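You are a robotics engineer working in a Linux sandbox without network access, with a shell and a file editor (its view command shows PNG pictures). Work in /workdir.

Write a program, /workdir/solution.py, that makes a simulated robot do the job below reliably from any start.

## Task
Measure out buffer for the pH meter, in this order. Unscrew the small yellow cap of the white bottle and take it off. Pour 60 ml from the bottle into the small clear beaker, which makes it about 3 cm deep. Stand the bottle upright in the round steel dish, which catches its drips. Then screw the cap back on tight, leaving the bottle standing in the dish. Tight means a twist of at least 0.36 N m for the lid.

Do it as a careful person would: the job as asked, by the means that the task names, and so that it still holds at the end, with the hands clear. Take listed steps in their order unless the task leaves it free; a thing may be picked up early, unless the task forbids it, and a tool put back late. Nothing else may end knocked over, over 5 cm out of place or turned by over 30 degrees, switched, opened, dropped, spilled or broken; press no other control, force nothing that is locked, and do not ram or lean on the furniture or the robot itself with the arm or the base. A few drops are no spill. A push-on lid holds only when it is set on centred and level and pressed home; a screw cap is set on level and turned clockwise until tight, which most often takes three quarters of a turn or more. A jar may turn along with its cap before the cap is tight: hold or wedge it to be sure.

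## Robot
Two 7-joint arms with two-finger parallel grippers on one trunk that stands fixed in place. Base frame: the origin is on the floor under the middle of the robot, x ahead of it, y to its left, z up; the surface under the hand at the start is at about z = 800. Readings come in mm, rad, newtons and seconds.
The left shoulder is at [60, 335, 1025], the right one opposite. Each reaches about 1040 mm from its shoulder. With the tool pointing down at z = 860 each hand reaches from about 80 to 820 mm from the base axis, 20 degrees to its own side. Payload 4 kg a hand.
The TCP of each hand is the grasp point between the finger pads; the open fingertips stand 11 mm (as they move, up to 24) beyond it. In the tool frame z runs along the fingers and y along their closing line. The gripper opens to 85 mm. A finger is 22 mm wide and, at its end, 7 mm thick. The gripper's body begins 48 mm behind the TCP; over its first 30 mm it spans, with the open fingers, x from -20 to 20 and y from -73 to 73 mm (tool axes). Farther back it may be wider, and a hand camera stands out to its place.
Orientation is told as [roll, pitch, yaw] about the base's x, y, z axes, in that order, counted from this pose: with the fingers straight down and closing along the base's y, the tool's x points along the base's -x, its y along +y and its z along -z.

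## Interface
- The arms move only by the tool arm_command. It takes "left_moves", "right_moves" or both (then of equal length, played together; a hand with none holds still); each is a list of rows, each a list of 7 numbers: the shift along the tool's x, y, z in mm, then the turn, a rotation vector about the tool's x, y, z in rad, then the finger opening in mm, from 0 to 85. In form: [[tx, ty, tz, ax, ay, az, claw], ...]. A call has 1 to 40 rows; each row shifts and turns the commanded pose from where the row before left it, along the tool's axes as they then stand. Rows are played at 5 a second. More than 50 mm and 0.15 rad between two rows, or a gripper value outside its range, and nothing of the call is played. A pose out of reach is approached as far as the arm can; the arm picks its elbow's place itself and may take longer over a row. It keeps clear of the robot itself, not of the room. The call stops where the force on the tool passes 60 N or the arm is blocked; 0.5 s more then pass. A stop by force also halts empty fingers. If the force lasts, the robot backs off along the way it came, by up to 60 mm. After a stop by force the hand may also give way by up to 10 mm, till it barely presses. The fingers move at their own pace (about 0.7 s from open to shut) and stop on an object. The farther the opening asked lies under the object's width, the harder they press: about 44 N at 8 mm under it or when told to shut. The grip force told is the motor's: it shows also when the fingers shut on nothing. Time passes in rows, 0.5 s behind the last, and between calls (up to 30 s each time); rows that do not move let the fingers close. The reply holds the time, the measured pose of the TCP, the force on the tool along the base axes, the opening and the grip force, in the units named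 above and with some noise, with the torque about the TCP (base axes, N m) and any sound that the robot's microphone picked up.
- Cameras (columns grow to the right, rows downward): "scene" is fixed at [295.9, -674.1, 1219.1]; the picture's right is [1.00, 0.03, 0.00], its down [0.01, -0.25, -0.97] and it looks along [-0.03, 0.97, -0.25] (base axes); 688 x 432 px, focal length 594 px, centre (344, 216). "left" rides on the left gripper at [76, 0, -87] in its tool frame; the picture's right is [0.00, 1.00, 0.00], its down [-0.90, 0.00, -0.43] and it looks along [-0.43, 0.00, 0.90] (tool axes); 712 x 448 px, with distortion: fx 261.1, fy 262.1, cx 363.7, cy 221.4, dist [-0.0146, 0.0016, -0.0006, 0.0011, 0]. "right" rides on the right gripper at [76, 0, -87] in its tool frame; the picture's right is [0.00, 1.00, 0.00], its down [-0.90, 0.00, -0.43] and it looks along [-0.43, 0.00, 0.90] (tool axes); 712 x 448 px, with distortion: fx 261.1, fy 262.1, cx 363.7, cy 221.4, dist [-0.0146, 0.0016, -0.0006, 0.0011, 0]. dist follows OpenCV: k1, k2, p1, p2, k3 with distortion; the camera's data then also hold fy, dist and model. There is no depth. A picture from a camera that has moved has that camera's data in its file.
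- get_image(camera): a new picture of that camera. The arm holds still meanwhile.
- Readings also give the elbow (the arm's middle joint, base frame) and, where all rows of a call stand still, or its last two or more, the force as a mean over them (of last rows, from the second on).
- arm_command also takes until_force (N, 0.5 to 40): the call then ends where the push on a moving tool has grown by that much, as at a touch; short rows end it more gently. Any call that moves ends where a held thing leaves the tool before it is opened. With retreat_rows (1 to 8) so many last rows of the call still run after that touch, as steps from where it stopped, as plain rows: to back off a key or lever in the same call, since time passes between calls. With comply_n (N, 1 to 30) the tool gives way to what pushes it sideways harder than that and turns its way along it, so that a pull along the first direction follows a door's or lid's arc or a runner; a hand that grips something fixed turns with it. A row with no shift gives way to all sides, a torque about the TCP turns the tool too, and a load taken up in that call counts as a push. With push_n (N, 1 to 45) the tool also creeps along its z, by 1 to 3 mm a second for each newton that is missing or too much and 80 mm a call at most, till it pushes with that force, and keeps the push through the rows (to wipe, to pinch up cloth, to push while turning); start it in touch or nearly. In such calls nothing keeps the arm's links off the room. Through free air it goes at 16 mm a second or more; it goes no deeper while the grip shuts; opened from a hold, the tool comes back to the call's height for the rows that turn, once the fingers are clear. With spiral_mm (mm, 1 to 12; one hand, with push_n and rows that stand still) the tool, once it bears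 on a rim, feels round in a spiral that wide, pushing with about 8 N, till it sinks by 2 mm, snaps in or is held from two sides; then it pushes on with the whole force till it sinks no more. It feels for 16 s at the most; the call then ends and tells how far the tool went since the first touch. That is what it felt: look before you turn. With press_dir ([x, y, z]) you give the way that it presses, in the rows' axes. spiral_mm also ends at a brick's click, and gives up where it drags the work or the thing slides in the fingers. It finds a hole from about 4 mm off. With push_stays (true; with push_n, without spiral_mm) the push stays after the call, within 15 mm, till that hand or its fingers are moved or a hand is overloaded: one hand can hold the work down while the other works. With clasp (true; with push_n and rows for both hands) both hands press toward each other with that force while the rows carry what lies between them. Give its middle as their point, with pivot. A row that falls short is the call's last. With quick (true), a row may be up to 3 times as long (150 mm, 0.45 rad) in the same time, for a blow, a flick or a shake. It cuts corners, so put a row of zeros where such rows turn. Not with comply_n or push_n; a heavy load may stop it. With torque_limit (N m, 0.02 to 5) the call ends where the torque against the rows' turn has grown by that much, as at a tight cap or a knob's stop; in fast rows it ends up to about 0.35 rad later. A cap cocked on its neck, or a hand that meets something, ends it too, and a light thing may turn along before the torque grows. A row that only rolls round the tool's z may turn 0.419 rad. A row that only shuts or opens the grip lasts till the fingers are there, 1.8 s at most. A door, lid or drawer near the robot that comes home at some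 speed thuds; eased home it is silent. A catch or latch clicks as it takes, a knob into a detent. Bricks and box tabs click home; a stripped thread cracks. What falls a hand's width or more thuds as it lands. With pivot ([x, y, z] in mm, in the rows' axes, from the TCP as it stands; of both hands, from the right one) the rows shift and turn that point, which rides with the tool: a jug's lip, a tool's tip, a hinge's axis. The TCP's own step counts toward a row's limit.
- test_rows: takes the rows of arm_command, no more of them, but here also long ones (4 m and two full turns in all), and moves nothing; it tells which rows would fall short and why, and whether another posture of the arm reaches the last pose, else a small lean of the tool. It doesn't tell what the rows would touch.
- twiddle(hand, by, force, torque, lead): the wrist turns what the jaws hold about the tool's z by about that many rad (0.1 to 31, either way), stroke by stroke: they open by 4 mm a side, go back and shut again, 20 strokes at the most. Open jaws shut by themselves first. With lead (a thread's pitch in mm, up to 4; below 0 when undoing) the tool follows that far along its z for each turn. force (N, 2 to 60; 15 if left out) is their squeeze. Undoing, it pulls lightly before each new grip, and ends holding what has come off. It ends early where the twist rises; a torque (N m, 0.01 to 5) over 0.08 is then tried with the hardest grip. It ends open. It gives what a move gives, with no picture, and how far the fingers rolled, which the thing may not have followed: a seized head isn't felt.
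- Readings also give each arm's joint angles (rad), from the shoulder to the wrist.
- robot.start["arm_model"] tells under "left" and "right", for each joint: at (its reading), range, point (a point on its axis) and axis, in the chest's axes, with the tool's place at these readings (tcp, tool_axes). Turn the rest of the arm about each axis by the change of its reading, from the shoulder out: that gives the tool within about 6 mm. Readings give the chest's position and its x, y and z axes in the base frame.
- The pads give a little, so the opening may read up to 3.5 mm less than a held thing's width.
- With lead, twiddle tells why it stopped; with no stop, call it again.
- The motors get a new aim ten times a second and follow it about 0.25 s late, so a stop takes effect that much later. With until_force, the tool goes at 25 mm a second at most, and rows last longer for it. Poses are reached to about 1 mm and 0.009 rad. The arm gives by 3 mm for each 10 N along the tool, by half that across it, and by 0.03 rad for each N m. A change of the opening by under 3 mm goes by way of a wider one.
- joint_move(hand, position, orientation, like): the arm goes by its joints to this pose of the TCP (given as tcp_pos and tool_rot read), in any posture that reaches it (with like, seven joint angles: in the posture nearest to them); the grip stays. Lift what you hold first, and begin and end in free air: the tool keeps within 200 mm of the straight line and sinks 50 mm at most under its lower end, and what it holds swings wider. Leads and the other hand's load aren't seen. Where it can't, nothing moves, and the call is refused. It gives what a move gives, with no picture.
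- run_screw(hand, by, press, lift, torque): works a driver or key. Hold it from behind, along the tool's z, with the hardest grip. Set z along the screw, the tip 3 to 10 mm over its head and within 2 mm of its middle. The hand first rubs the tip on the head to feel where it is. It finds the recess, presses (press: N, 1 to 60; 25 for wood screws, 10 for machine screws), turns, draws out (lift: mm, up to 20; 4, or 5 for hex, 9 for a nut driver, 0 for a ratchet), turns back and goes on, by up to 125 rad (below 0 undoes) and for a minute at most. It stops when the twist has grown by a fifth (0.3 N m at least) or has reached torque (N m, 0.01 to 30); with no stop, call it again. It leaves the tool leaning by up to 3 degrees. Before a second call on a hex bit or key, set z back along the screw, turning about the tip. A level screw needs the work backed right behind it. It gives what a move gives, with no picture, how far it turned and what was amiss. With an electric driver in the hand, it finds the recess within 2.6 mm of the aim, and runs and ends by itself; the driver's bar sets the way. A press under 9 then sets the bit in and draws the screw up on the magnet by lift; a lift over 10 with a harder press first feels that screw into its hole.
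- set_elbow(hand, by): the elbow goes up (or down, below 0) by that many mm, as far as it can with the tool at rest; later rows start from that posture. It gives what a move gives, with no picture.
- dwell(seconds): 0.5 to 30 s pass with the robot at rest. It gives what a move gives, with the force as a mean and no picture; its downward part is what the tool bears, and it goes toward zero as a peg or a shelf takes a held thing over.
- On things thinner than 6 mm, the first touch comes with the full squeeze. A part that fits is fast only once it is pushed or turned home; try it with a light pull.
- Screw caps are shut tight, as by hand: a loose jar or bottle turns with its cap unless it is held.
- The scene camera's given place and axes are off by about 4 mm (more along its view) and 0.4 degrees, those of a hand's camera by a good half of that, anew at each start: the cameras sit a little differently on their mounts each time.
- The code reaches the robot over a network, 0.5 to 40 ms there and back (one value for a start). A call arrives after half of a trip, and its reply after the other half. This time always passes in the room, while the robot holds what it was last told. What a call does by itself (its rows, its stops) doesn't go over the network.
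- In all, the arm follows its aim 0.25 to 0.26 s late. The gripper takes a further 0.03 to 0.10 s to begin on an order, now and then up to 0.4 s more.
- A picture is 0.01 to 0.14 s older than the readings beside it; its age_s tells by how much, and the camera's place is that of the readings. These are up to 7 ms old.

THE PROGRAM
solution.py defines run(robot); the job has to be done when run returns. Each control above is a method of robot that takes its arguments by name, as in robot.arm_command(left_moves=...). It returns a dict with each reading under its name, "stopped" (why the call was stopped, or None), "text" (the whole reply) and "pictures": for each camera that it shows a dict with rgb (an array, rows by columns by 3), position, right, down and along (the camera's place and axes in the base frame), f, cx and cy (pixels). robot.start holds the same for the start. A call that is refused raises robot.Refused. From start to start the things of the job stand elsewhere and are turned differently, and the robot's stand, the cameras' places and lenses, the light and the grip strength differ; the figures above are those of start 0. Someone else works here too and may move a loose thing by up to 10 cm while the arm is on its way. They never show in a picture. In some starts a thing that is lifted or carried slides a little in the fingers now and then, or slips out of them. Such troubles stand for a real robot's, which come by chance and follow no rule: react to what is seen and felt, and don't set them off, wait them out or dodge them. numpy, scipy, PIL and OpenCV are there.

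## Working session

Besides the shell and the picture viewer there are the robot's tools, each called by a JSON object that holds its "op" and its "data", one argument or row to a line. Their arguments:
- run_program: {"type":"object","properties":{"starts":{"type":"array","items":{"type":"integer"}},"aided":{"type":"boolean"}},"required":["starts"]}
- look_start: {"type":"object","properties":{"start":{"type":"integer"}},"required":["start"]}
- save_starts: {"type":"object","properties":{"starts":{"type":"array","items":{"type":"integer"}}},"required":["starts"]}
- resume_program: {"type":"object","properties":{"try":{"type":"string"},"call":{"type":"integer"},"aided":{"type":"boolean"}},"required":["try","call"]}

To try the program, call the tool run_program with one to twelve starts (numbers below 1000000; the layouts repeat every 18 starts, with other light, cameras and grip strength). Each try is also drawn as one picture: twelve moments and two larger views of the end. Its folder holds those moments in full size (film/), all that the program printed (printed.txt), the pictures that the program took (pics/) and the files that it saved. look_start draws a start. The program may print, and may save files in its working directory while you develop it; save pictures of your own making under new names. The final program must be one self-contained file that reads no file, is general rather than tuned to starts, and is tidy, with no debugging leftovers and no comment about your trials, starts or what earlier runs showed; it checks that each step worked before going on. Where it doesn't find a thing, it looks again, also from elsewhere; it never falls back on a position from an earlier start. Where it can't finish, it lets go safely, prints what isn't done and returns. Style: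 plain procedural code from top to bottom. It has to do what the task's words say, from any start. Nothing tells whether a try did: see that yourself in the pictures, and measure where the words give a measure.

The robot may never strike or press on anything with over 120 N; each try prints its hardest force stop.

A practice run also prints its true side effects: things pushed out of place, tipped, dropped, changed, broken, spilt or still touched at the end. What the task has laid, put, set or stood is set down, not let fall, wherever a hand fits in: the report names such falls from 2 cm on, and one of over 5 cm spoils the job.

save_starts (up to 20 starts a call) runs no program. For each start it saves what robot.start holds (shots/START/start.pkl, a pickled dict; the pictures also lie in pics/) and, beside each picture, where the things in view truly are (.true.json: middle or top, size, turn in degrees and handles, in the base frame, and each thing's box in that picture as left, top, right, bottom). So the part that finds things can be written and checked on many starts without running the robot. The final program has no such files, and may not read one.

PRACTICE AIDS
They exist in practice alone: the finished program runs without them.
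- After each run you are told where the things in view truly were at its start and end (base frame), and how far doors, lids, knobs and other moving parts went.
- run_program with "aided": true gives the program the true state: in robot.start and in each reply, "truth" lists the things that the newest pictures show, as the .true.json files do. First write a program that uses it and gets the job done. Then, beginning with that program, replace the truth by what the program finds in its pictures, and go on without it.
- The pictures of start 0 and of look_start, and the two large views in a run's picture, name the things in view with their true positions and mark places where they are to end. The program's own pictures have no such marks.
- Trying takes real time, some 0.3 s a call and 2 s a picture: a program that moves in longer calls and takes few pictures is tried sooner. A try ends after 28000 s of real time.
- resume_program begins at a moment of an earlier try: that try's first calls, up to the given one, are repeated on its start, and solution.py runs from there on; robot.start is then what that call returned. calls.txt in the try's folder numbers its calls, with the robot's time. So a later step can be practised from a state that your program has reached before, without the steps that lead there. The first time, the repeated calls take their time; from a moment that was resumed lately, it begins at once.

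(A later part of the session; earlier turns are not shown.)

View /workdir/pics/m.png

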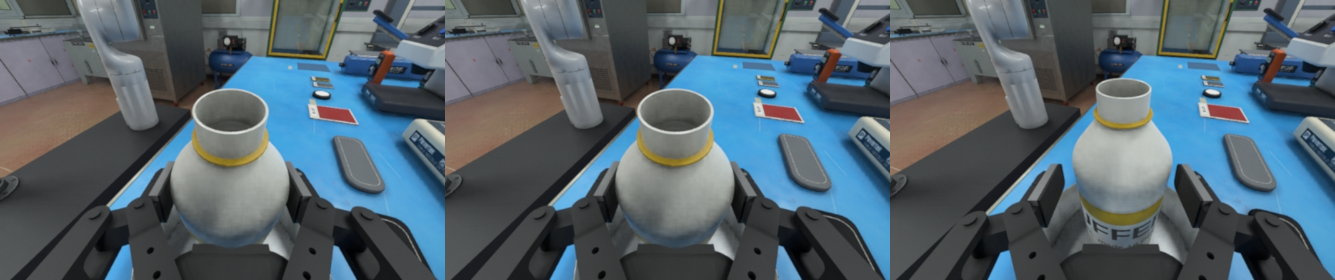

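```bash
cd /workdir && wc -l dev/main.py && sed -n 1,420p dev/main.py
```

```text
1154 dev/main.py
"""Measure 60 ml of buffer into the beaker, stand the bottle in the dish and cap it again.

The right hand holds the bottle from the side. The left hand works the cap from above and, while
the cap lies on the bench, watches the level in the beaker. Units: mm, rad, N, s, ml.
"""
import time
from contextlib import suppress

import cv2
import numpy as np
from scipy.ndimage import map_coordinates
from scipy.spatial.transform import Rotation

# The robot.
UP = np.array([0.0, 0.0, 1.0])
TOOL_DOWN = np.diag([-1.0, 1.0, -1.0])
SHOULDER = {"left": np.array([60.0, 335.0, 1025.0]), "right": np.array([60.0, -335.0, 1025.0])}
UPPER_ARM, FOREARM, WRIST_TO_TCP, REACH = 421.0, 314.0, 310.0, 710.0
CAMERA_ON_TOOL = np.array([76.0, 0.0, -87.0])
COLUMNS = [(np.array([60.0, -330.0]), 50.0), (np.array([40.0, 0.0]), 40.0)]
ELBOW_UP = [0.3, 0.3, 0.0, 1.3, 0.0, 1.5, 2.2]
ELBOW_OUT = [-0.6, 1.3, -1.1, 1.7, -0.2, 0.9, 1.9]
OPEN, SHUT, ROUND_CAP = 85.0, 0.0, 56.0
FINGERTIP, ARMS_APART = 20.0, 145.0

# The things, as (radius, height above their foot).
BENCH = 800.0
RING = [(19.4, 169.0), (20.5, 170.5), (19.4, 172.0)]
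HEAD = RING + [(20.0, 175.0), (20.0, 190.0), (19.0, 191.0)]
CAP = [(20.0, 0.0), (20.0, 15.0), (19.0, 16.0)]
BOTTLE = [(40.0, 0.0), (40.0, 140.0), (18.0, 169.0), (20.5, 170.5), (17.7, 173.0), (17.7, 188.0)]
BEAKER = [(26.0, 0.0), (26.0, 71.0)]
DISH = [(95.0, 46.0)]
BORE, BEAKER_FLOOR = 23.5, 3.5
CAP_SEAT, DISH_FLOOR = 175.0, 4.0

# How they are handled.
GRIP_HEIGHT, GRIP_PITCH = 110.0, np.radians(12)
CAP_GRIP = 23.0
CARRY_FOOT = BENCH + 95
HOVER, CAP_CARRY, HIGH = BENCH + 270, BENCH + 290, BENCH + 360
LEFT_REST, RIGHT_REST = np.array([400.0, 480.0, BENCH]), np.array([380.0, -410.0, BENCH])
LIP_AHEAD = -6.0
DOSE = 60.0
DRAIN_TIME, ML_PER_RAD = 3.5, 1300.0
GLANCE, STOP_LAG, SETTLE_TIME = 0.3, 0.7, 5.0
STEEPEST = np.radians(92)
TIGHT = 0.36

state = {}


class Trouble(Exception):
    """A step did not work and could not be put right."""


class Slip(Trouble):
    """The bottle or the cap has left the fingers."""


# ---------------------------------------------------------------------------------------- geometry

def toward(angle):
    return np.array([np.cos(angle), np.sin(angle), 0.0])


def bearing(vector):
    return np.arctan2(vector[1], vector[0])


def turn(vector):
    return Rotation.from_rotvec(vector).as_matrix()


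def at_height(point, z):
    return np.array([point[0], point[1], z], float)


def apart(a, b):
    """Level distance between points, or between each of many points and one."""
    return np.linalg.norm(np.asarray(a)[..., :2] - np.asarray(b)[..., :2], axis=-1)


def tool_axes(x, z):
    return np.column_stack([x, np.cross(z, x), z])


def from_side(heading):
    """Fingers closing level, camera on top, dipped a little so that the wrist rides high."""
    c, s = np.cos(GRIP_PITCH), np.sin(GRIP_PITCH)
    return tool_axes(s * toward(heading) + c * UP, c * toward(heading) - s * UP)


def from_above(point):
    """Left hand straight down over a point, turned so that its wrist has room either way."""
    return turn(UP * (bearing(at_height(point, 0) - SHOULDER["left"]) + 1.3)) @ TOOL_DOWN


def rings(profile):
    """Points on a round upright thing whose foot is at the origin."""
    a = np.linspace(0, 2 * np.pi, 48, endpoint=False)
    return np.vstack([np.column_stack([r * np.cos(a), r * np.sin(a), np.full_like(a, z)]) for r, z in profile])


# ------------------------------------------------------------------------------------------ motion

def call(control, **arguments):
    reply = getattr(state["robot"], control)(**arguments)
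    state["now"].update(reply)
    if "t" in reply:
        state["epoch"] = reply["t"] - time.process_time()
    if "left the tool" in (reply.get("stopped") or ""):
        raise Slip(reply["stopped"])
    return reply


def clock():
    """The robot's time, carried on from its last reading by this program's computing and pauses."""
    return state["epoch"] + time.process_time()


def pause(seconds):
    time.sleep(seconds)
    state["epoch"] += seconds


def pose(hand):
    now = state["now"]
    axes = Rotation.from_euler("xyz", now[hand + "_tool_rot"]).as_matrix() @ TOOL_DOWN
    return np.array(now[hand + "_tcp_pos"], float), axes


def opening(hand):
    return state["now"][hand + "_opening"]


def rows_through(hand, poses, step, twist):
    place, axes = pose(hand)
    rows = []
    for goal, goal_axes in poses:
        shift, spin = goal - place, Rotation.from_matrix(axes.T @ goal_axes).as_rotvec()
        count = int(max(np.linalg.norm(shift) / step, np.linalg.norm(spin) / twist)) + 1
        for _ in range(count):
            rows.append([*(axes.T @ shift / count).tolist(), *(spin / count).tolist(), state["claw"][hand]])
            axes = axes @ turn(spin / count)
        place = goal
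    return rows


def play(hand, rows, **options):
    """Play rows; returns why they were stopped, or None."""
    for first in range(0, len(rows), 40):
        stopped = call("arm_command", **{hand + "_moves": rows[first:first + 40]}, **options)["stopped"]
        if stopped:
            return stopped
    return None


def miss(hand, goal, goal_axes):
    """How far the hand is from a pose, with a turn counted at 100 mm from the TCP."""
    place, axes = pose(hand)
    return max(np.linalg.norm(goal - place), 100 * Rotation.from_matrix(axes.T @ goal_axes).magnitude())


def follow(hand, poses, step=40.0, twist=0.12, within=4.0):
    """Go through poses and make sure of the last one."""
    stopped = play(hand, rows_through(hand, poses, step, twist))
    for _ in range(3):
        if stopped or miss(hand, *poses[-1]) < within:
            break
        stopped = play(hand, rows_through(hand, poses[-1:], step, twist))
    if stopped or miss(hand, *poses[-1]) > within + 3:
        raise Trouble(f"the {hand} hand did not get to {poses[-1][0].round()}: {stopped or 'it fell short'}")


def move(hand, goal, axes=None, **pace):
    follow(hand, [(goal, pose(hand)[1] if axes is None else axes)], **pace)


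def left_reach(place, axes=TOOL_DOWN):
    """A place for the left hand, drawn in level toward its shoulder if the wrist would be too far out."""
    wrist = place - WRIST_TO_TCP * axes[:, 2] - SHOULDER["left"]
    room = np.sqrt(REACH ** 2 - wrist[2] ** 2)
    return place - at_height(wrist, 0) * max(0.0, 1 - room / np.linalg.norm(wrist[:2]))


def rise(hand, z, step=40.0):
    place, axes = pose(hand)
    if place[2] < z - 3:
        goal = at_height(place, z)
        move(hand, left_reach(goal, axes) if hand == "left" else goal, step=step, within=8.0)


def feel(hand, shift, force, step=1.5):
    """Move slowly until something is touched; tells whether it was."""
    place, axes = pose(hand)
    return bool(play(hand, rows_through(hand, [(place + shift, axes)], step, 0.1), until_force=force))


def touch_down(hand, gap):
    """Lower what the hand holds until it touches where it should; gap() tells how high it still is."""
    for _ in range(5):
        high = gap()
        way, step = (high - 8, 5.0) if high > 12 else (max(high, 0) + 6, 1.0)
        touched = feel(hand, -UP * way, 3.0, step)
        if touched and gap() < 8:
            return True
    return False


def swing(hand, goal, axes, posture):
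    """Go by the joints, in free air, into a given posture."""
    angles = Rotation.from_matrix(axes @ TOOL_DOWN.T).as_euler("xyz")
    call("joint_move", hand=hand, position=goal.tolist(), orientation=angles.tolist(), like=posture)
    if miss(hand, goal, axes) > 8:
        raise Trouble(f"the {hand} arm did not swing to {goal.round()}")


def grip(hand, width):
    state["claw"][hand] = width
    play(hand, [[0.0] * 6 + [width]] * 2)
    return opening(hand)


# ------------------------------------------------------------------------------------------ vision

def camera_axes(picture):
    return np.array([picture["right"], picture["down"], picture["along"]])


def remounted(picture, error):
    """The picture with its camera shifted along its own axes (mm) and rolled about its view (mrad)."""
    axes = camera_axes(picture)
    right, down, along = turn([0, 0, error[3] / 1000]).T @ axes
    return dict(picture, position=picture["position"] + error[:3] @ axes, right=right, down=down, along=along)


def look(hand):
    return remounted(call("get_image", camera=hand)["pictures"][hand], state["mount"][hand])


def project(picture, points):
    x, y, z = np.moveaxis((points - picture["position"]) @ camera_axes(picture).T, -1, 0)
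    x, y = (np.clip(c / np.maximum(z, 1e-3), -2, 2) for c in (x, y))
    k1, k2, p1, p2, k3 = picture["dist"]
    r2 = x * x + y * y
    bulge = 1 + r2 * (k1 + r2 * (k2 + r2 * k3))
    u = x * bulge + 2 * p1 * x * y + p2 * (r2 + 2 * x * x)
    v = y * bulge + 2 * p2 * x * y + p1 * (r2 + 2 * y * y)
    return np.stack([picture["f"] * u + picture["cx"] - 0.5, picture["fy"] * v + picture["cy"] - 0.5], -1)


def back_project(picture, pixel, z):
    lens = np.array([[picture["f"], 0, picture["cx"] - 0.5], [0, picture["fy"], picture["cy"] - 0.5], [0, 0, 1]])
    x, y = cv2.undistortPoints(np.array([[pixel]], float), lens, np.array(picture["dist"], float))[0, 0]
    ray = np.array([x, y, 1.0]) @ camera_axes(picture)
    return picture["position"] + ray * (z - picture["position"][2]) / min(ray[2], -1e-6)


def sample(field, pixels):
    return map_coordinates(field, [pixels[..., 1], pixels[..., 0]], order=1, cval=np.nan)


def channels(picture):
    return cv2.split(cv2.GaussianBlur(picture["rgb"].astype(np.float32), (0, 0), 0.7))


def bench_blue(picture):
    r, _, b = channels(picture)
    return (b > 1.15 * r + 8) & (b > 70)


# Each field is higher on its thing than around it, and a step of 1 makes a clear edge.

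def yellow_field(picture):
    r, g, b = channels(picture)
    return (np.minimum(r, g) - b) / 60


def steel_field(picture):
    r, _, b = channels(picture)
    return np.minimum(r - b, 0) / 60


def glass_field(picture):
    _, g, b = channels(picture)
    return np.where(bench_blue(picture), -np.log(g + b + 1) / 0.12, np.nan)


def outline(picture, points, count=96):
    """Even samples of a convex body's outline: as mixes of its points, and their outward normals."""
    pixels = project(picture, points)
    a = cv2.convexHull(pixels.astype(np.float32), returnPoints=False)[:, 0]
    b = np.roll(a, -1)
    length = np.linalg.norm(pixels[b] - pixels[a], axis=1) + 1e-9
    ends = np.cumsum(length)
    at = (np.arange(count) + 0.5) * ends[-1] / count
    side = np.searchsorted(ends, at)
    share = (ends[side] - at) / length[side]
    mix = np.zeros((count, len(points)))
    mix[np.arange(count), a[side]] += share
    mix[np.arange(count), b[side]] += 1 - share
    along = (pixels[b[side]] - pixels[a[side]]) / length[side, None]
    return mix, np.column_stack([along[:, 1], -along[:, 0]])


def nearest_edges(field, pixels, normals, reach):
    """Along each normal: the offset of the field's steepest drop, whether it is an edge, whether it is seen."""
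    offsets = np.arange(-reach - 2, reach + 2.25, 0.5)
    line = sample(field, pixels[:, None] + offsets[:, None] * normals[:, None])
    drop = np.nan_to_num(line[:, :-6] - line[:, 6:])
    k = drop[:, 1:-1].argmax(1) + 1
    before, peak, after = (drop[np.arange(len(k)), k + i] for i in (-1, 0, 1))
    gap = offsets[k + 3] + 0.25 * (before - after) / np.minimum(before - 2 * peak + after, -1e-6)
    return gap, (peak > 0.4) & (peak >= np.maximum(before, after)), np.isfinite(line).all(1)


def fit_outline(views, bodies, guess, spread, reaches=(8, 4, 2, 2)):
    """Fit convex bodies, a function of some parameters, to the edges in (picture, field) views.

    Returns the parameters and the share of the outline in view that lies on an edge.
    """
    guess, pull = np.array(guess, float), np.diag(1 / np.array(spread, float))
    fit = guess.copy()
    for reach in reaches:
        slopes, gaps, in_view = [], [], 0
        nudged = [bodies(fit + 0.01 * e) for e in np.eye(len(fit))]
        for picture, field in views:
            for part, points in enumerate(bodies(fit)):
                mix, normals = outline(picture, points)
                pixels = project(picture, mix @ points)
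                gap, edge, seen = nearest_edges(field, pixels, normals, reach)
                slope = [((project(picture, mix @ n[part]) - pixels) * normals).sum(1) / 0.01 for n in nudged]
                slopes.append(np.transpose(slope)[edge & seen])
                gaps.append(gap[edge & seen])
                in_view += seen.sum()
        slope, gap, step = np.vstack(slopes), np.concatenate(gaps), np.zeros(len(fit))
        for scale in np.geomspace(reach, 0.7, 8):
            weight = 1 / (1 + ((gap - slope @ step) / scale) ** 2)
            step = np.linalg.lstsq(np.vstack([slope * weight[:, None], pull]),
                                   np.r_[gap * weight, pull @ (guess - fit)], rcond=None)[0]
        fit += step
    return fit, (np.abs(gap - slope @ step) < 1.2).sum() / max(in_view, 64)


def calibrate(hand, pictures):
    """Find how the camera sits on its mount from where it sees the open fingertips.

    The last picture is of the present pose. The fingers are dark and stay put in all of the
    pictures, so the brightest of each pixel gives them a clean background.
    """
    picture = pictures[-1]
    place, axes = pose(hand)
    field = -np.max([channels(p)[2] for p in pictures], axis=0) / 100
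    tips = [place + np.array([[x, side * y, z] for x in (-9.8, 9.8) for y in (42.6, 50.6) for z in (-1.7, 8.3)]) @ axes.T
            for side in (-1, 1)]

    def as_seen(error):
        true = remounted(picture, error)
        return [picture["position"] + (tip - true["position"]) @ camera_axes(true).T @ camera_axes(picture) for tip in tips]

    error, support = fit_outline([(picture, field)], as_seen, np.zeros(4), [1, 1, 2, 2], (12, 6, 3, 2, 2))
    if support > 0.4:
        state["mount"][hand] = error
    return support > 0.4


def bench_grid(step, near=None, within=None):
    x, y = np.meshgrid(np.arange(250.0, 690.0, step), np.arange(-650.0, 750.0, step))
    grid = np.column_stack([x.ravel(), y.ravel(), np.full(x.size, BENCH)])
    return grid if near is None else grid[apart(grid, near) < within]


def find_vessel(pictures, profile, field_of, near=None):
    """Try the outline of the beaker or the dish all over the bench, or near a place; returns its foot or None."""
    radius, foot, top = profile[0][0], profile[0][1], profile[-1][1]
    margin = 3 + radius / 15
    angles = np.radians(np.r_[np.linspace(90, 270, 11), np.linspace(-70, 70, 8), [90] * 3, [-90] * 3])
    heights = BENCH + np.r_[[top] * 11, [foot] * 8, np.tile(np.linspace(foot, top, 5)[1:4], 2)]
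    views = [(p, field_of(p)) for p in pictures]
    grid = bench_grid(margin, near, 140)
    score = np.zeros(len(grid))
    for picture, field in views:
        a = bearing((picture["position"] - grid).T)[:, None] + angles
        inner, outer = (sample(field, project(picture, np.stack(
            [grid[:, :1] + r * np.cos(a), grid[:, 1:2] + r * np.sin(a), heights + 0 * a], -1)))
            for r in (radius - margin, radius + margin))
        score += np.nan_to_num(np.clip(inner - outer, -1, 1)).mean(1)
    best, best_merit, body = None, 0.0, rings(profile)
    for _ in range(4):
        peak = score.argmax()
        fit, support = fit_outline(views, lambda p: [body + at_height(p, BENCH)], grid[peak, :2], [10, 10], (5, 3, 2))
        if support > 0.45 and score[peak] > 0.45 and support * score[peak] > best_merit:
            best, best_merit = at_height(fit, BENCH), support * score[peak]
        score[apart(grid, grid[peak]) < radius] = 0
    if best is None and near is not None:
        fit, support = fit_outline(views, lambda p: [body + at_height(p, BENCH)], near[:2], [10, 10], (3, 2))
        if support > 0.35 and apart(fit, near) < 4:
            return near
    return best


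def yellow_blobs(picture, palenesses):
    """Middle and greatest width, in pixels, of each yellow patch; a paleness is the most blue allowed per red."""
    r, g, b = channels(picture)
    for paleness in palenesses:
        mask = (np.minimum(r, g) - b > 30) & (b < paleness * r) & (g > 0.65 * r) & (g < 1.15 * r)
        for contour in cv2.findContours(mask.astype(np.uint8), cv2.RETR_EXTERNAL, cv2.CHAIN_APPROX_NONE)[0]:
            middle, radius = cv2.minEnclosingCircle(contour)
            if radius > 7:
                yield middle, 2 * radius


def find_yellow(picture, profile, foot, near=None, within=140, least_support=0.4):
    """Find a level yellow part of the bottle whose foot is at about a given height; returns that foot or None."""
    body = rings(profile)
    middle = (profile[0][1] + profile[-1][1]) / 2
    views = [(picture, yellow_field(picture))]
    best, best_support = None, least_support
    for pixel, width in yellow_blobs(picture, (0.6, 0.7, 0.8) if profile is RING else (0.6,)):
```

```bash
cd /workdir && sed -n 420,820p dev/main.py
```

```text
    for pixel, width in yellow_blobs(picture, (0.6, 0.7, 0.8) if profile is RING else (0.6,)):
        guess = at_height(back_project(picture, pixel, foot + middle), foot)
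        if not 220 < guess[0] < 720 or (near is not None and apart(guess, near) > within):
            continue
        expected = 2 * cv2.minEnclosingCircle(project(picture, body + guess).astype(np.float32))[1]
        if not 0.75 < width / expected < 1.3:
            continue
        fit, support = fit_outline(views, lambda p: [body + p], guess, [20, 20, 0.1], (max(5, width / 6), 5, 3, 2))
        if support > best_support:
            best, best_support = fit, support
    return best


def spot_bottle(picture):
    """The bottle from above, open or not, is a white shoulder round a yellow ring; returns its foot or None."""
    grid = bench_grid(2.5, back_project(picture, (picture["cx"], picture["cy"]), BENCH + CAP_SEAT), 220)
    ring, shoulder = (project(picture, grid[:, None] + rings([part])[::2]) for part in ((19.5, 171.0), (29.0, 155.0)))
    colours, yellow = np.array(channels(picture)), yellow_field(picture)
    white = ((colours.min(0) > 0.7 * colours.max(0)) & (colours.max(0) > 90)).astype(np.float32)
    lead = np.clip((sample(yellow, ring) - sample(yellow, shoulder)) / 0.4, 0, 1)
    score = np.nan_to_num(lead * sample(white, shoulder)).mean(1)
    return grid[score.argmax()] if score.max(initial=0) > 0.53 else None


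def refit_yellow(picture, profile, guess, axes=np.eye(3)):
    """Place a yellow part close to the camera in all three axes; returns its foot or None."""
    body, views = rings(profile) @ axes.T, [(picture, yellow_field(picture))]
    best, best_support = None, 0.35
    for lower, reach in ((0, 8), (0, 20), (0, 40), (5, 12), (10, 12), (-5, 12), (16, 12), (24, 12)):
        fit, support = fit_outline(views, lambda p: [body + p], guess - lower * axes[:, 2], [10, 10, 10],
                                   (reach, reach / 2, reach / 4 + 2, 3, 2))
        if support > best_support:
            best, best_support = fit, support
        if best_support > (0.5 if profile is RING else 0.75):
            break
    return best


def change_field(picture, before):
    """How much each pixel has changed, beyond what exposure and a shifting shadow explain."""
    now, then = np.dstack(channels(picture)), np.dstack(channels(before)) + 1
    then *= np.median(now[::8, ::8] / then[::8, ::8], axis=(0, 1))
    size = np.linalg.norm(then, axis=2)
    shade = np.clip((now * then).sum(2) / size ** 2, 0.85, 1.25)
    return np.linalg.norm(now - shade[..., None] * then, axis=2) / (0.15 * np.maximum(size, 150))


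def liquid_volume(picture, empty, beaker):
    """The ml in the beaker, from how far up its far wall the picture has changed since it was empty."""
    field = change_field(picture, empty)
    floor = beaker + UP * BEAKER_FLOOR
    depths = np.arange(0.0, 60.0, 0.5)
    far = np.array([toward(bearing(beaker - picture["position"]) + a) for a in np.radians(np.arange(-55, 56, 5))])
    wet = np.median(sample(field, project(picture, floor + BORE * far + depths[:, None, None] * UP)), axis=1)
    depth = depths[np.cumsum(np.clip(np.nan_to_num(wet), 0, 0.9) - 0.45).argmax()]
    if depth > 2:
        fit, support = fit_outline([(picture, field)], lambda p: [rings([(BORE, 0), (BORE, p[2])]) + floor + [*p[:2], 0]],
                                   [0, 0, depth], [1, 1, 3], (3, 2))
        if support > 0.4:
            depth = fit[2]
    return np.pi * BORE ** 2 * depth / 1000


# ---------------------------------------------------------------------------------------- planning

def strain(place, axes):
    """How awkward a side grip is for the right arm with its elbow out; above 1 it is near a limit."""
    wrist = place - WRIST_TO_TCP * axes[:, 2]
    reach = np.linalg.norm(wrist - SHOULDER["right"])
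    cosine = (FOREARM ** 2 + reach ** 2 - UPPER_ARM ** 2) / (2 * FOREARM * reach)
    bend = bearing(axes[:, 2]) - bearing(wrist - SHOULDER["right"]) - np.arccos(np.clip(cosine, -1, 1))
    return max(abs(reach - 495) / 215, abs(bend - 1.1) / 0.85, (wrist[0] - 450) / 230)


def easiest_heading(cost):
    return min(np.radians(np.arange(50, 151, 2.5)), key=cost)


def holding_heading(foot):
    grip_point = at_height(foot, BENCH + GRIP_HEIGHT)
    return easiest_heading(lambda h: max(strain(grip_point - back * toward(h), from_side(h)) for back in (0, 100)))


def pouring_pose(beaker, heading, tilt):
    """The right hand's pose as the bottle tips: its lip closes in and ends as low over the beaker as is safe."""
    ahead, held_at = toward(heading - np.pi / 2), state["held_at"]
    away = 80 * max(0.0, 1 - tilt / 1.2)
    radius, height = np.transpose(BOTTLE)
    along = np.arange(0.0, height[-1] + 1)
    side = np.where(np.abs(along - held_at[2]) < 14, 58.0, np.interp(along, height, radius))
    side, along = np.r_[side, 73.0] - radius[-1], np.r_[along, held_at[2] - 10] - height[-1]
    out = side * np.cos(tilt) + along * np.sin(tilt) + LIP_AHEAD
    drop = side * np.sin(tilt) - along * np.cos(tilt)
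    floor = np.where(out > -BEAKER[-1][0] - 4, BEAKER[-1][1] + 5, 16.0)
    floor[-1] = 16.0
    lip = at_height(beaker + (LIP_AHEAD - away) * ahead, BENCH + (floor + drop).max() + away / 4)
    lean = turn(toward(heading) * tilt)
    tcp_from_lip = turn(UP * heading) @ held_at - radius[-1] * ahead - height[-1] * UP
    return lip + lean @ tcp_from_lip, lean @ from_side(heading)


def pouring_heading(beaker):
    def cost(heading):
        body = beaker + np.arange(40, 201, 20)[:, None] * toward(heading + np.pi / 2)
        room = min(apart(body, middle).min() - radius for middle, radius in COLUMNS + [(state["dish"], DISH[0][0])])
        poses = [pouring_pose(beaker, heading, tilt) for tilt in (0.0, 1.5)]
        return max(1 + (65 - room) / 40, *(strain(*p) for p in poses))
    return easiest_heading(cost)


def vantage(beaker, heading):
    """The left hand's way to a side view of the beaker: it leans, comes round and stays back as its reach needs."""
    for effort in np.arange(0.0, 3.0, 0.1):
        lean, stretch = np.interp(effort, [0, 1], [0.26, 0.87]), max(effort - 1, 0)
        direction = heading + 0.25 + 0.45 * min(stretch, 1)
        axes = tool_axes(toward(direction + np.pi / 2), -np.sin(lean) * toward(direction) - np.cos(lean) * UP)
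        place = at_height(beaker + (150 + 80 * stretch) * toward(direction), BENCH + 195) - axes @ CAMERA_ON_TOOL
        if np.linalg.norm(place - WRIST_TO_TCP * axes[:, 2] - SHOULDER["left"]) < REACH - 40:
            break
    return [(left_reach(at_height(place + 70 * toward(direction), HIGH), axes), axes), (place, axes)]


def free_spots(radius, others):
    """Places within the left hand's reach where the bench shows bare and the given (place, room) pairs allow."""
    grid = bench_grid(10.0)
    reach = apart(grid, SHOULDER["left"])
    grid = grid[(reach > 260) & (reach < 590) & (grid[:, 0] > 310) & (grid[:, 0] < 520)]
    for place, room in others:
        grid = grid[apart(grid, place) > room]
    disc = rings([(radius, 0), (radius / 2, 0)])[::2]
    bare = [np.nan_to_num(sample(bench_blue(p).astype(np.float32), project(p, grid[:, None] + disc))).mean(1) > 0.95
            for p in state["survey"]]
    return grid[np.any(bare, axis=0)]


def room_beside_right_arm(points, foot):
    """How far points are, seen from above, from the right arm while it holds a bottle standing there."""
    shoulder = at_height(SHOULDER["right"], 0)
    wrist = at_height(foot - WRIST_TO_TCP * toward(holding_heading(foot)), 0)
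    reach = np.linalg.norm(wrist - shoulder)
    spread = np.arccos(np.clip((UPPER_ARM ** 2 + reach ** 2 - FOREARM ** 2) / (2 * UPPER_ARM * reach), -1, 1))
    elbow = shoulder + UPPER_ARM * toward(bearing(wrist - shoulder) - spread)
    arm = np.vstack([np.linspace(a, b, 20) for a, b in ((foot, wrist), (wrist, elbow), (elbow, shoulder))])
    return apart(np.asarray(points)[..., None, :], arm).min(-1)


# ------------------------------------------------------------------------------------------- steps

def survey():
    """Calibrate both hand cameras and find the bottle, the beaker and the dish."""
    raw = {hand: [state["robot"].start["pictures"][hand]] for hand in SHOULDER}
    stations = [(430, 300, 1150, 0.0), (360, 170, 1130, 0.25), (480, 200, 1170, 0.1), (360, 380, 1120, 0.15)]
    pictures, calibrated = [], set()
    for count, (x, y, z, lean) in enumerate(stations):
        for hand, side in (("right", -1), ("left", 1)):
            place, axes = np.array([x, side * y, z], float), turn([0, lean, 0]) @ turn(UP * side * 0.5) @ TOOL_DOWN
            if count == 0:
                swing(hand, place, axes, ELBOW_UP)
            else:
                move(hand, place, axes)
            raw[hand].append(call("get_image", camera=hand)["pictures"][hand])
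            if count and calibrate(hand, raw[hand]):
                calibrated.add(hand)
        if len(calibrated) < 2:
            continue
        pictures = [remounted(p, state["mount"][hand]) for hand in raw for p in raw[hand][-2:]]
        heads = [find_yellow(p, HEAD, BENCH) for p in pictures]
        heads = [(apart(foot, p["position"]), foot) for foot, p in zip(heads, pictures) if foot is not None]
        state["bottle"] = min(heads, key=lambda h: h[0])[1] if heads else None
        state["beaker"] = find_vessel(pictures, BEAKER, glass_field)
        state["dish"] = find_vessel(pictures, DISH, steel_field)
        if all(state[thing] is not None for thing in ("bottle", "beaker", "dish")):
            state["survey"] = pictures
            return
    raise Trouble("the bottle, the beaker and the dish were not all found")


def left_over(point, z=HOVER):
    place = left_reach(at_height(point, z))
    rise("left", HOVER)
    move("left", place, from_above(place))


def left_aside():
    left_over(LEFT_REST, HIGH)


def locate(thing, profile, field_of):
    """Look afresh at the beaker or the dish from above, from one place after another until it shows."""
    for shift in ([0, 60, 0], [-40, 130, 0], [70, 0, 0]):
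        left_over(state[thing] + shift, HIGH)
        picture = look("left")
        foot = find_vessel([picture], profile, field_of, state[thing])
        if foot is not None:
            state[thing] = foot
            return
    raise Trouble(f"the {thing} was not found again")


def search(find, near):
    """Look from above for the bottle or the cap, first near a place and then all over the bench."""
    for station in (near, near + [-40, 120, 0], [400, 350], [420, 80], [330, -150], [380, 600]):
        left_over(station, HIGH)
        foot = find(look("left"))
        if foot is not None:
            return foot
    return None


# The bottle.

def bottle_top():
    return HEAD if state["capped"] else RING


def hold_axes():
    """The held bottle's axes: along the hand's heading, across it, and up through the neck."""
    return pose("right")[1] @ from_side(0.0).T


def held_tilt():
    return np.arccos(hold_axes()[2, 2])


def held_foot():
    return pose("right")[0] - hold_axes() @ state["held_at"]


def check_hold():
    """See where the right TCP is on the bottle now, as the bottle may have slid in the fingers."""
    if opening("right") < 60:
        raise Slip("the bottle has left the fingers")
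    for _ in range(2):
        foot = refit_yellow(look("right"), bottle_top(), held_foot(), hold_axes())
        if foot is not None:
            state["held_at"] = (pose("right")[0] - foot) @ hold_axes() * [1, 0, 1]
            return
    raise Trouble("the bottle is not where it should be in the hand")


def close_on_bottle():
    if not 74 < grip("right", SHUT) < 82:
        grip("right", OPEN)
        return False
    state.update(holding=True, standing=True, held_at=GRIP_HEIGHT * UP)
    check_hold()
    state["bottle"] = held_foot()
    return True


def grip_bottle():
    """Close in on the standing bottle from the side, looking again at every stage, and grip it."""
    for _ in range(6):
        left_aside()
        heading = holding_heading(state["bottle"])
        axes = from_side(heading)
        high = at_height(state["bottle"] - 150 * toward(heading), HOVER + 20)
        if pose("right")[1][2, 2] < -0.5:
            swing("right", high, axes, ELBOW_OUT)
        else:
            rise("right", high[2])
            move("right", high, axes)
        for back, above in ((150, 80), (110, 20), (70, 0), (35, 0), (0, 0)):
            goal = state["bottle"] + (GRIP_HEIGHT + above) * UP - back * axes[:, 2]
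            move("right", goal, axes, step=30.0 if back > 50 else 8.0, within=4.0 if back > 70 else 1.0)
            picture = look("right")
            foot = find_yellow(picture, bottle_top(), state["bottle"][2], state["bottle"]) if above else None
            if foot is None:
                foot = refit_yellow(picture, bottle_top(), state["bottle"])
            lost = foot is None or abs(foot[2] - state["bottle"][2]) > 15
            if lost:
                break
            moved, state["bottle"] = apart(foot, state["bottle"]), at_height(foot, state["bottle"][2])
            if moved > (30 if above else 8 if back > 50 else 3):
                break
        else:
            if close_on_bottle():
                return
        if back < 110:
            move("right", pose("right")[0] - (110 - back) * axes[:, 2], step=15.0)
        if lost:
            find_bottle()
    raise Trouble("the bottle could not be gripped")


def find_bottle():
    """Take the right hand out of the way and search with the left."""
    rise("right", HOVER)
    move("right", at_height(RIGHT_REST, HOVER), from_side(holding_heading(RIGHT_REST)))
    foot = search(spot_bottle, state["bottle"])
    if foot is None:
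        raise Trouble("the bottle was not found standing anywhere")
    state["bottle"] = foot


def carry_bottle(foot, heading):
    state.update(standing=False, in_dish=False)
    rise("right", CARRY_FOOT + state["held_at"][2], step=15.0)
    check_hold()
    place = at_height(foot, CARRY_FOOT) + turn(UP * heading) @ state["held_at"]
    move("right", place, from_side(heading), step=25.0, twist=0.08)


def stand_bottle(floor):
    """Lower the carried bottle onto a floor, let it settle upright and take hold again; tells whether it got there."""
    def gap():
        check_hold()
        return held_foot()[2] - floor

    above = pose("right")[0]
    if not touch_down("right", gap):
        move("right", above, step=15.0)
        return False
    grip("right", OPEN)
    state.update(holding=False, bottle=held_foot())
    foot = refit_yellow(look("right"), bottle_top(), state["bottle"])
    if foot is not None:
        move("right", foot + GRIP_HEIGHT * UP, step=5.0, within=1.5)
    if foot is None or not close_on_bottle():
        raise Trouble("the bottle does not stand upright between the fingers")
    return True


def stand_on_bench():
    """Stand the held bottle on the nearest bare spot that the left hand reaches."""
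    spots = free_spots(55, [(state["beaker"], 130), (state["dish"], 190)])
    for _ in range(3):
        if not len(spots):
            break
        spot = spots[apart(spots, held_foot()).argmin()]
        carry_bottle(spot, holding_heading(spot))
        if stand_bottle(BENCH):
            return
        spots = spots[apart(spots, spot) > 90]
    raise Trouble("there is no free place for the bottle within the left hand's reach")


def free_right_hand():
    """After a slip: lower the bottle if it still hangs by its neck, else lift the fingers off its rim; then open."""
    place = pose("right")[0]
    with suppress(Slip):
        if opening("right") > 25:
            feel("right", -UP * max(place[2] - BENCH - 150, 0), 3.0)
        else:
            move("right", place + 35 * UP, step=5.0)
    state.update(holding=False, tilt=0.0, in_dish=False, bottle=at_height(place, BENCH))
    grip("right", OPEN)
    rise("right", HOVER)


def release_bottle():
    grip("right", OPEN)
    state["holding"] = False
    place, axes = pose("right")
    move("right", place - 100 * axes[:, 2], step=12.0)
    rise("right", HOVER)


# The cap.

def holds_cap():
    return state["claw"]["left"] == SHUT and 35 < opening("left") < 42


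def held_cap():
    """Where the foot of the cap in the left hand is, or None if it sits askew."""
    if not holds_cap():
        raise Slip("the cap has left the fingers")
    expected = pose("left")[0] - (CAP_GRIP - 3) * UP
    foot = refit_yellow(look("left"), CAP, expected)
    return foot if foot is not None and apart(foot, expected) < 13 and abs(foot[2] - expected[2]) < 20 else None


def cap_gap():
    """How far the cap stands above its seat on the held bottle, or None if it is not on the neck."""
    def head(p):
        return [rings(RING + [(r, CAP_SEAT + p[3] + z) for r, z in CAP]) @ hold_axes().T + p[:3]]

    picture = look("right")
    fit, support = fit_outline([(picture, yellow_field(picture))], head, [*held_foot(), 0], [3, 3, 3, 5], (20, 10, 5, 3, 2))
    return fit[3] if support > 0.6 else None


def lay_cap_down():
    """Set the cap on a bare spot, best where the left hand can also get at it once the bottle is in the dish."""
    spots = free_spots(35, [(state["beaker"], 240), (state["dish"], 165)])
    spots = spots[room_beside_right_arm(spots, held_foot()) > ARMS_APART + 20]
    for _ in range(3):
        if not len(spots):
            break
        place, axes = pose("left")
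        cramped = np.maximum(ARMS_APART + 50 - room_beside_right_arm(spots, state["dish"]), 0)
        cramped += np.maximum(330 - apart(spots, SHOULDER["left"]), 0) / 3
        spot = spots[(apart(spots, place) + 15 * cramped).argmin()]
        state["cap"] = (at_height(place, BENCH) + spot) / 2
        unwound = turn(UP * np.clip(state["now"]["left_joint angles"][6], -1, 0)) @ axes
        over = CAP_CARRY if room_beside_right_arm(place, held_foot()) < ARMS_APART else max(place[2], BENCH + 120)
        follow("left", [(at_height(place, over), axes), (at_height(spot, over), unwound),
                        (at_height(spot, BENCH + 100), unwound)])
        state["cap"], foot = spot, held_cap()
        overhang = FINGERTIP + 14 if foot is None else max(FINGERTIP, pose("left")[0][2] - foot[2])
```

```bash
cd /workdir && sed -n 820,1200p dev/main.py; cat dev/ed.py; cat dev/build.py
```

```text
        overhang = FINGERTIP + 14 if foot is None else max(FINGERTIP, pose("left")[0][2] - foot[2])
        if touch_down("left", lambda: pose("left")[0][2] - overhang - BENCH):
            state["cap_loose"] = False
            free_left_hand()
            return
        spots = spots[apart(spots, spot) > 80]
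    raise Trouble("there is no free place for the cap")


def free_left_hand():
    """Open the left hand, lift it and unwind its arm."""
    grip("left", ROUND_CAP)
    rise("left", HIGH)
    place = pose("left")[0]
    swing("left", place, from_above(place), ELBOW_UP)


def pick_up_cap():
    """Close in on the lying cap from above until two looks agree, and grip it; tells whether that worked."""
    if room_beside_right_arm(state["cap"], held_foot()) < ARMS_APART:
        return False
    left_over(state["cap"])
    grip("left", ROUND_CAP)
    for z in (HOVER, BENCH + 120, BENCH + 65, BENCH + 65, BENCH + 65):
        if room_beside_right_arm(state["cap"], held_foot()) < ARMS_APART:
            break
        move("left", at_height(state["cap"], z), within=1.5)
        foot = find_yellow(look("left"), CAP, state["cap"][2], state["cap"])
        if foot is None:
            break
        moved, state["cap"] = apart(foot, state["cap"]), foot
        if z < BENCH + 100 and moved < 2.5:
            if not feel("left", foot + CAP_GRIP * UP - pose("left")[0], 8.0, step=5.0):
                grip("left", SHUT)
                state["cap_loose"] = True
            break
    if not holds_cap():
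        grip("left", ROUND_CAP)
        rise("left", HOVER)
    return holds_cap()


def fetch_cap():
    """Search for the cap and pick it up, if need be with the bottle taken out of the way."""
    for attempt in range(4):
        if attempt == 1:
            left_aside()
            carry_bottle(RIGHT_REST, holding_heading(RIGHT_REST))
        foot = search(lambda picture: find_yellow(picture, CAP, BENCH, least_support=0.75), state["cap"])
        if foot is not None:
            state["cap"] = foot + UP * DISH_FLOOR * (apart(foot, state["dish"]) < 70)
            if pick_up_cap():
                return
    raise Trouble("the cap could not be fetched")


# The job.

def take_bottle():
    if not state["holding"]:
        grip_bottle()


def unscrew_cap():
    if not state["capped"]:
        return
    if apart(held_foot(), SHOULDER["left"]) > 605:
        stand_on_bench()
    left_over(state["bottle"])
    foot = find_yellow(look("left"), HEAD, state["bottle"][2], state["bottle"], 15)
    middle = state["bottle"] if foot is None else (state["bottle"] + foot) / 2
    grip("left", ROUND_CAP)
    move("left", middle + (CAP_SEAT + CAP_GRIP) * UP, step=15.0, within=1.0)
    for _ in range(3):
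        reply = call("twiddle", hand="left", by=-12, force=40, lead=-3)
        if "come off" in reply["text"]:
            break
    else:
        raise Trouble("the cap does not come off")
    state["claw"]["left"] = SHUT
    state.update(capped=False, cap_loose=True, cap=at_height(middle, BENCH))
    rise("left", state["bottle"][2] + BOTTLE[-1][1] + FINGERTIP + 25, step=8.0)
    lay_cap_down()


def tilt_bottle(tilt):
    tilts = np.linspace(state["tilt"], tilt, int(abs(tilt - state["tilt"]) / 0.08) + 2)[1:]
    state["tilt"] = max(state["tilt"], tilt)
    follow("right", [pouring_pose(state["beaker"], state["heading"], t) for t in tilts], step=20.0, twist=0.09)
    state["tilt"] = tilt


def nod_bottle(tilt):
    """Change the tilt by a little, at once."""
    state["tilt"] = tilt
    stopped = play("right", rows_through("right", [pouring_pose(state["beaker"], state["heading"], tilt)], 30.0, 0.14))
    if stopped:
        raise Trouble(f"the bottle was stopped while pouring: {stopped}")


def get_ready_to_pour():
    """Bring the left camera beside the beaker and the lip over it, short of pouring; returns the view of it."""
    for attempt in range(4):
        rise("left", HIGH)
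        planned = state["beaker"]
        heading = state["heading"] = pouring_heading(planned)
        carry_bottle(pouring_pose(planned, heading, 0.0)[0] - turn(UP * heading) @ state["held_at"], heading)
        if attempt:
            locate("beaker", BEAKER, glass_field)
            if apart(state["beaker"], planned) > 20:
                continue
        follow("left", vantage(planned, heading))
        for tilt in np.radians([0, 25, 50, 68, 75]):
            if tilt:
                check_hold()
                tilt_bottle(tilt)
            picture = look("left")
            foot = find_vessel([picture], BEAKER, glass_field, state["beaker"])
            half_hidden = tilt > np.radians(60)
            if foot is None or apart(foot, planned) > 20 or (half_hidden and apart(foot, state["beaker"]) > 8):
                break
            if not half_hidden:
                state["beaker"] = foot
        else:
            return picture
        tilt_bottle(0.0)
        if foot is not None:
            state["beaker"] = foot
    raise Trouble("the beaker could not be kept in view under the bottle")


def track_flow(belief, doubt, seconds, level):
    """Kalman step for the ml in the beaker and the ml above the bottle's lip, which drain into it."""
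    keep = np.exp(-seconds / DRAIN_TIME) if belief[1] > 0 else 1.0
    drain = np.array([[1, 1 - keep], [0, keep]])
    belief, doubt = drain @ belief, drain @ doubt @ drain.T + np.diag([0, 3 * seconds])
    gain = doubt[:, 0] / (doubt[0, 0] + 4)
    return belief + gain * np.clip(level - belief[0], -8, 8), doubt - np.outer(gain, doubt[0])


def let_run(empty, tilt):
    """Keep a little more above the lip than is missing and tip back as the dose is reached; returns the last tilt."""
    belief, doubt, last_seen = None, np.diag([4.0, 200.0]), 0.0
    while tilt < STEEPEST:
        last_tilt = held_tilt()
        if tilt != state["tilt"]:
            check_hold()
            nod_bottle(tilt)
        else:
            pause(GLANCE)
        picture = look("left")
        seen = clock() - picture["age_s"]
        level = liquid_volume(picture, empty, state["beaker"])
        if belief is not None:
            belief, doubt = track_flow(belief, doubt, seen - last_seen, level)
            belief[1] += ML_PER_RAD * (held_tilt() - last_tilt)
        elif level > 2:
            belief = np.array([level, 0.0 if state["poured"] else 35.0])
        else:
            tilt += np.radians(1.0)
            continue
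        last_seen, state["poured"] = seen, max(belief[0], level - 3)
        missing, coming = DOSE - state["poured"], belief[1]
        wait = seen - DRAIN_TIME * np.log(1 - missing / max(coming, missing + 1, 1)) - STOP_LAG - clock()
        if wait < GLANCE:
            pause(max(wait, 0.0))
            break
        if coming < missing + 6:
            tilt = held_tilt() + min((missing + 11 - coming) / ML_PER_RAD, np.radians(0.5))
    nod_bottle(tilt - 0.13)
    return tilt


def pour():
    if state["poured"]:
        return
    empty = get_ready_to_pour()
    tilt = np.radians(78)
    for _ in range(4):
        tilt = let_run(empty, tilt) - np.radians(0.7)
        call("dwell", seconds=SETTLE_TIME)
        state["poured"] = liquid_volume(look("left"), empty, state["beaker"])
        if state["poured"] > DOSE - 3.5:
            break
    tilt_bottle(0.0)


def stand_in_dish():
    """Stand the bottle in the middle of the dish, which the left camera watches from above."""
    def over_dish():
        foot = find_vessel([look("left")], DISH, steel_field, state["dish"])
        return foot is not None and apart(foot, held_foot()) < 30

    rise("left", HIGH)
    for _ in range(4):
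        heading = holding_heading(state["dish"])
        left_over(state["dish"] + [0, 60, 0], HIGH)
        carry_bottle(state["dish"] - 170 * toward(heading), heading)
        locate("dish", DISH, steel_field)
        carry_bottle(state["dish"], holding_heading(state["dish"]))
        if over_dish() and stand_bottle(BENCH + DISH_FLOOR) and over_dish():
            state["in_dish"] = True
            return
    raise Trouble("the bottle could not be stood in the dish")


def set_cap_on():
    """Centre the held cap over the neck and lower it onto the thread; one that has slid is gripped anew."""
    check_hold()
    seat = held_foot() + CAP_SEAT * UP
    place, axes = pose("left")
    state["cap"] = at_height((place + seat) / 2, BENCH)
    follow("left", [(at_height(place, CAP_CARRY), axes), (at_height(seat, CAP_CARRY), from_above(seat)),
                    (seat + (CAP_GRIP + 40) * UP, from_above(seat))], within=1.5)
    state["cap"] = at_height(seat, BENCH)
    foot = held_cap()
    if foot is None:
        raise Trouble("the cap sits askew in the fingers")
    home = seat + pose("left")[0] - foot
    move("left", home + 18 * UP, step=15.0, within=0.7)
    touched = feel("left", -24 * UP, 4.0, step=1.0)
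    if touched and pose("left")[0][2] > home[2] + 7:
        play("left", [[0.0] * 6 + [SHUT]] * 3, push_n=8, spiral_mm=4)
    if not touched or pose("left")[0][2] > home[2] + 7:
        raise Trouble("the cap does not go onto the neck")
    if abs(home[2] - seat[2] - CAP_GRIP) > 5:
        grip("left", ROUND_CAP)
        move("left", seat + (CAP_GRIP + 1) * UP, step=5.0, within=1.5)


def screw_cap_on():
    """Turn the cap until it is well past tight; tells whether it got there and is seated."""
    state.update(capped=True, cap_loose=False, bottle=held_foot())
    for _ in range(2):
        reply = call("twiddle", hand="left", by=12, force=30, torque=1.5 * TIGHT, lead=3)
        tight = "torque asked for" in (reply["stopped"] or "")
        if tight:
            break
    grip("left", ROUND_CAP)
    rise("left", HOVER)
    gap = cap_gap()
    if gap is None:
        state.update(capped=False, cap_loose=True)
        raise Slip("the cap has left the neck")
    return tight and gap < 1.0


def close_bottle():
    for _ in range(4):
        if state["capped"]:
            unscrew_cap()
        if not state["in_dish"]:
            stand_in_dish()
        if not (holds_cap() or pick_up_cap()):
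            fetch_cap()
        if not state["in_dish"]:
            stand_in_dish()
        set_cap_on()
        if screw_cap_on():
            return
    raise Trouble("the cap could not be screwed on tight")


def leave_bottle():
    if not state["in_dish"]:
        stand_in_dish()
    release_bottle()
    if find_yellow(look("right"), HEAD, state["bottle"][2], state["bottle"], 15) is None:
        state["in_dish"] = False
        raise Trouble("the bottle does not stand where it was left")


def recover():
    """Get back to holding the bottle upright and knowing where the cap is."""
    if state["holding"] and opening("right") < 60:
        free_right_hand()
    if not state["holding"]:
        grip_bottle()
    if state["tilt"]:
        tilt_bottle(0.0)
    if holds_cap():
        lay_cap_down()
    elif state["cap_loose"]:
        free_left_hand()
        if cap_gap() is not None:
            state.update(capped=True, cap_loose=False)
        else:
            fetch_cap()
            if not state["poured"]:
                lay_cap_down()


def persist(step):
    """Run a step, putting things right and starting it over when it goes wrong; tells whether it was done."""
    for attempt in range(4):
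        try:
            if attempt and step is not survey:
                recover()
            step()
            return True
        except (Trouble, state["robot"].Refused) as trouble:
            print(f"Trouble: {trouble}")
    return False


def let_go():
    """Set down whatever is still held, and take the hands away."""
    for needed, step in ((lambda: state["tilt"], lambda: tilt_bottle(0.0)),
                         (holds_cap, lay_cap_down),
                         (lambda: state["holding"] and not state["standing"], stand_on_bench),
                         (lambda: state["holding"] and state["standing"], release_bottle),
                         (lambda: True, lambda: rise("left", HIGH))):
        try:
            if needed():
                step()
        except (Trouble, state["robot"].Refused) as trouble:
            print(f"Trouble while letting go: {trouble}")


def run(robot):
    state.clear()
    state.update(robot=robot, now=dict(robot.start), claw={"left": OPEN, "right": OPEN},
                 mount={"left": np.zeros(4), "right": np.zeros(4)},
                 holding=False, standing=True, in_dish=False, tilt=0.0, capped=True, cap_loose=False, poured=0.0)
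    steps = [(survey, "finding the things"), (take_bottle, "gripping the bottle"), (unscrew_cap, "taking the cap off"),
             (pour, "pouring"), (close_bottle, "capping the bottle"), (leave_bottle, "leaving it in the dish")]
    while steps and persist(steps[0][0]):
        steps.pop(0)
    let_go()
    if steps:
        print("Not done: " + ", ".join(name for _, name in steps))
    elif abs(state["poured"] - DOSE) > 6:
        print(f"Not done: the beaker holds about {state['poured']:.0f} ml instead of {DOSE:.0f}")
    else:
        print(f"Done: about {state['poured']:.0f} ml poured, and the bottle stands capped in the dish")
class Src:
    def __init__(s,f='/workdir/dev/main.py'): s.f=f;s.m=open(f).read()
    def sub(s,name,new):
        a=s.m.index(f'\ndef {name}(')+1;b=s.m.find('\n\n\n',a)
        if b<0:b=len(s.m.rstrip('\n'))
        s.m=s.m[:a]+new.strip('\n')+s.m[b:] if new.strip() else s.m[:a]+s.m[b+3:]
    def rep(s,a,b,n=1):
        assert s.m.count(a)>=1 and (n is None or s.m.count(a)==n),(a,s.m.count(a))
        s.m=s.m.replace(a,b)
    def save(s): compile(s.m,s.f,'exec');open(s.f,'w').write(s.m)
import sys
m=open('/workdir/dev/main.py').read()
m+=''.join(open(a).read() for a in sys.argv[1:])
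compile(m,'solution.py','exec')
open('/workdir/solution.py','w').write(m)
```

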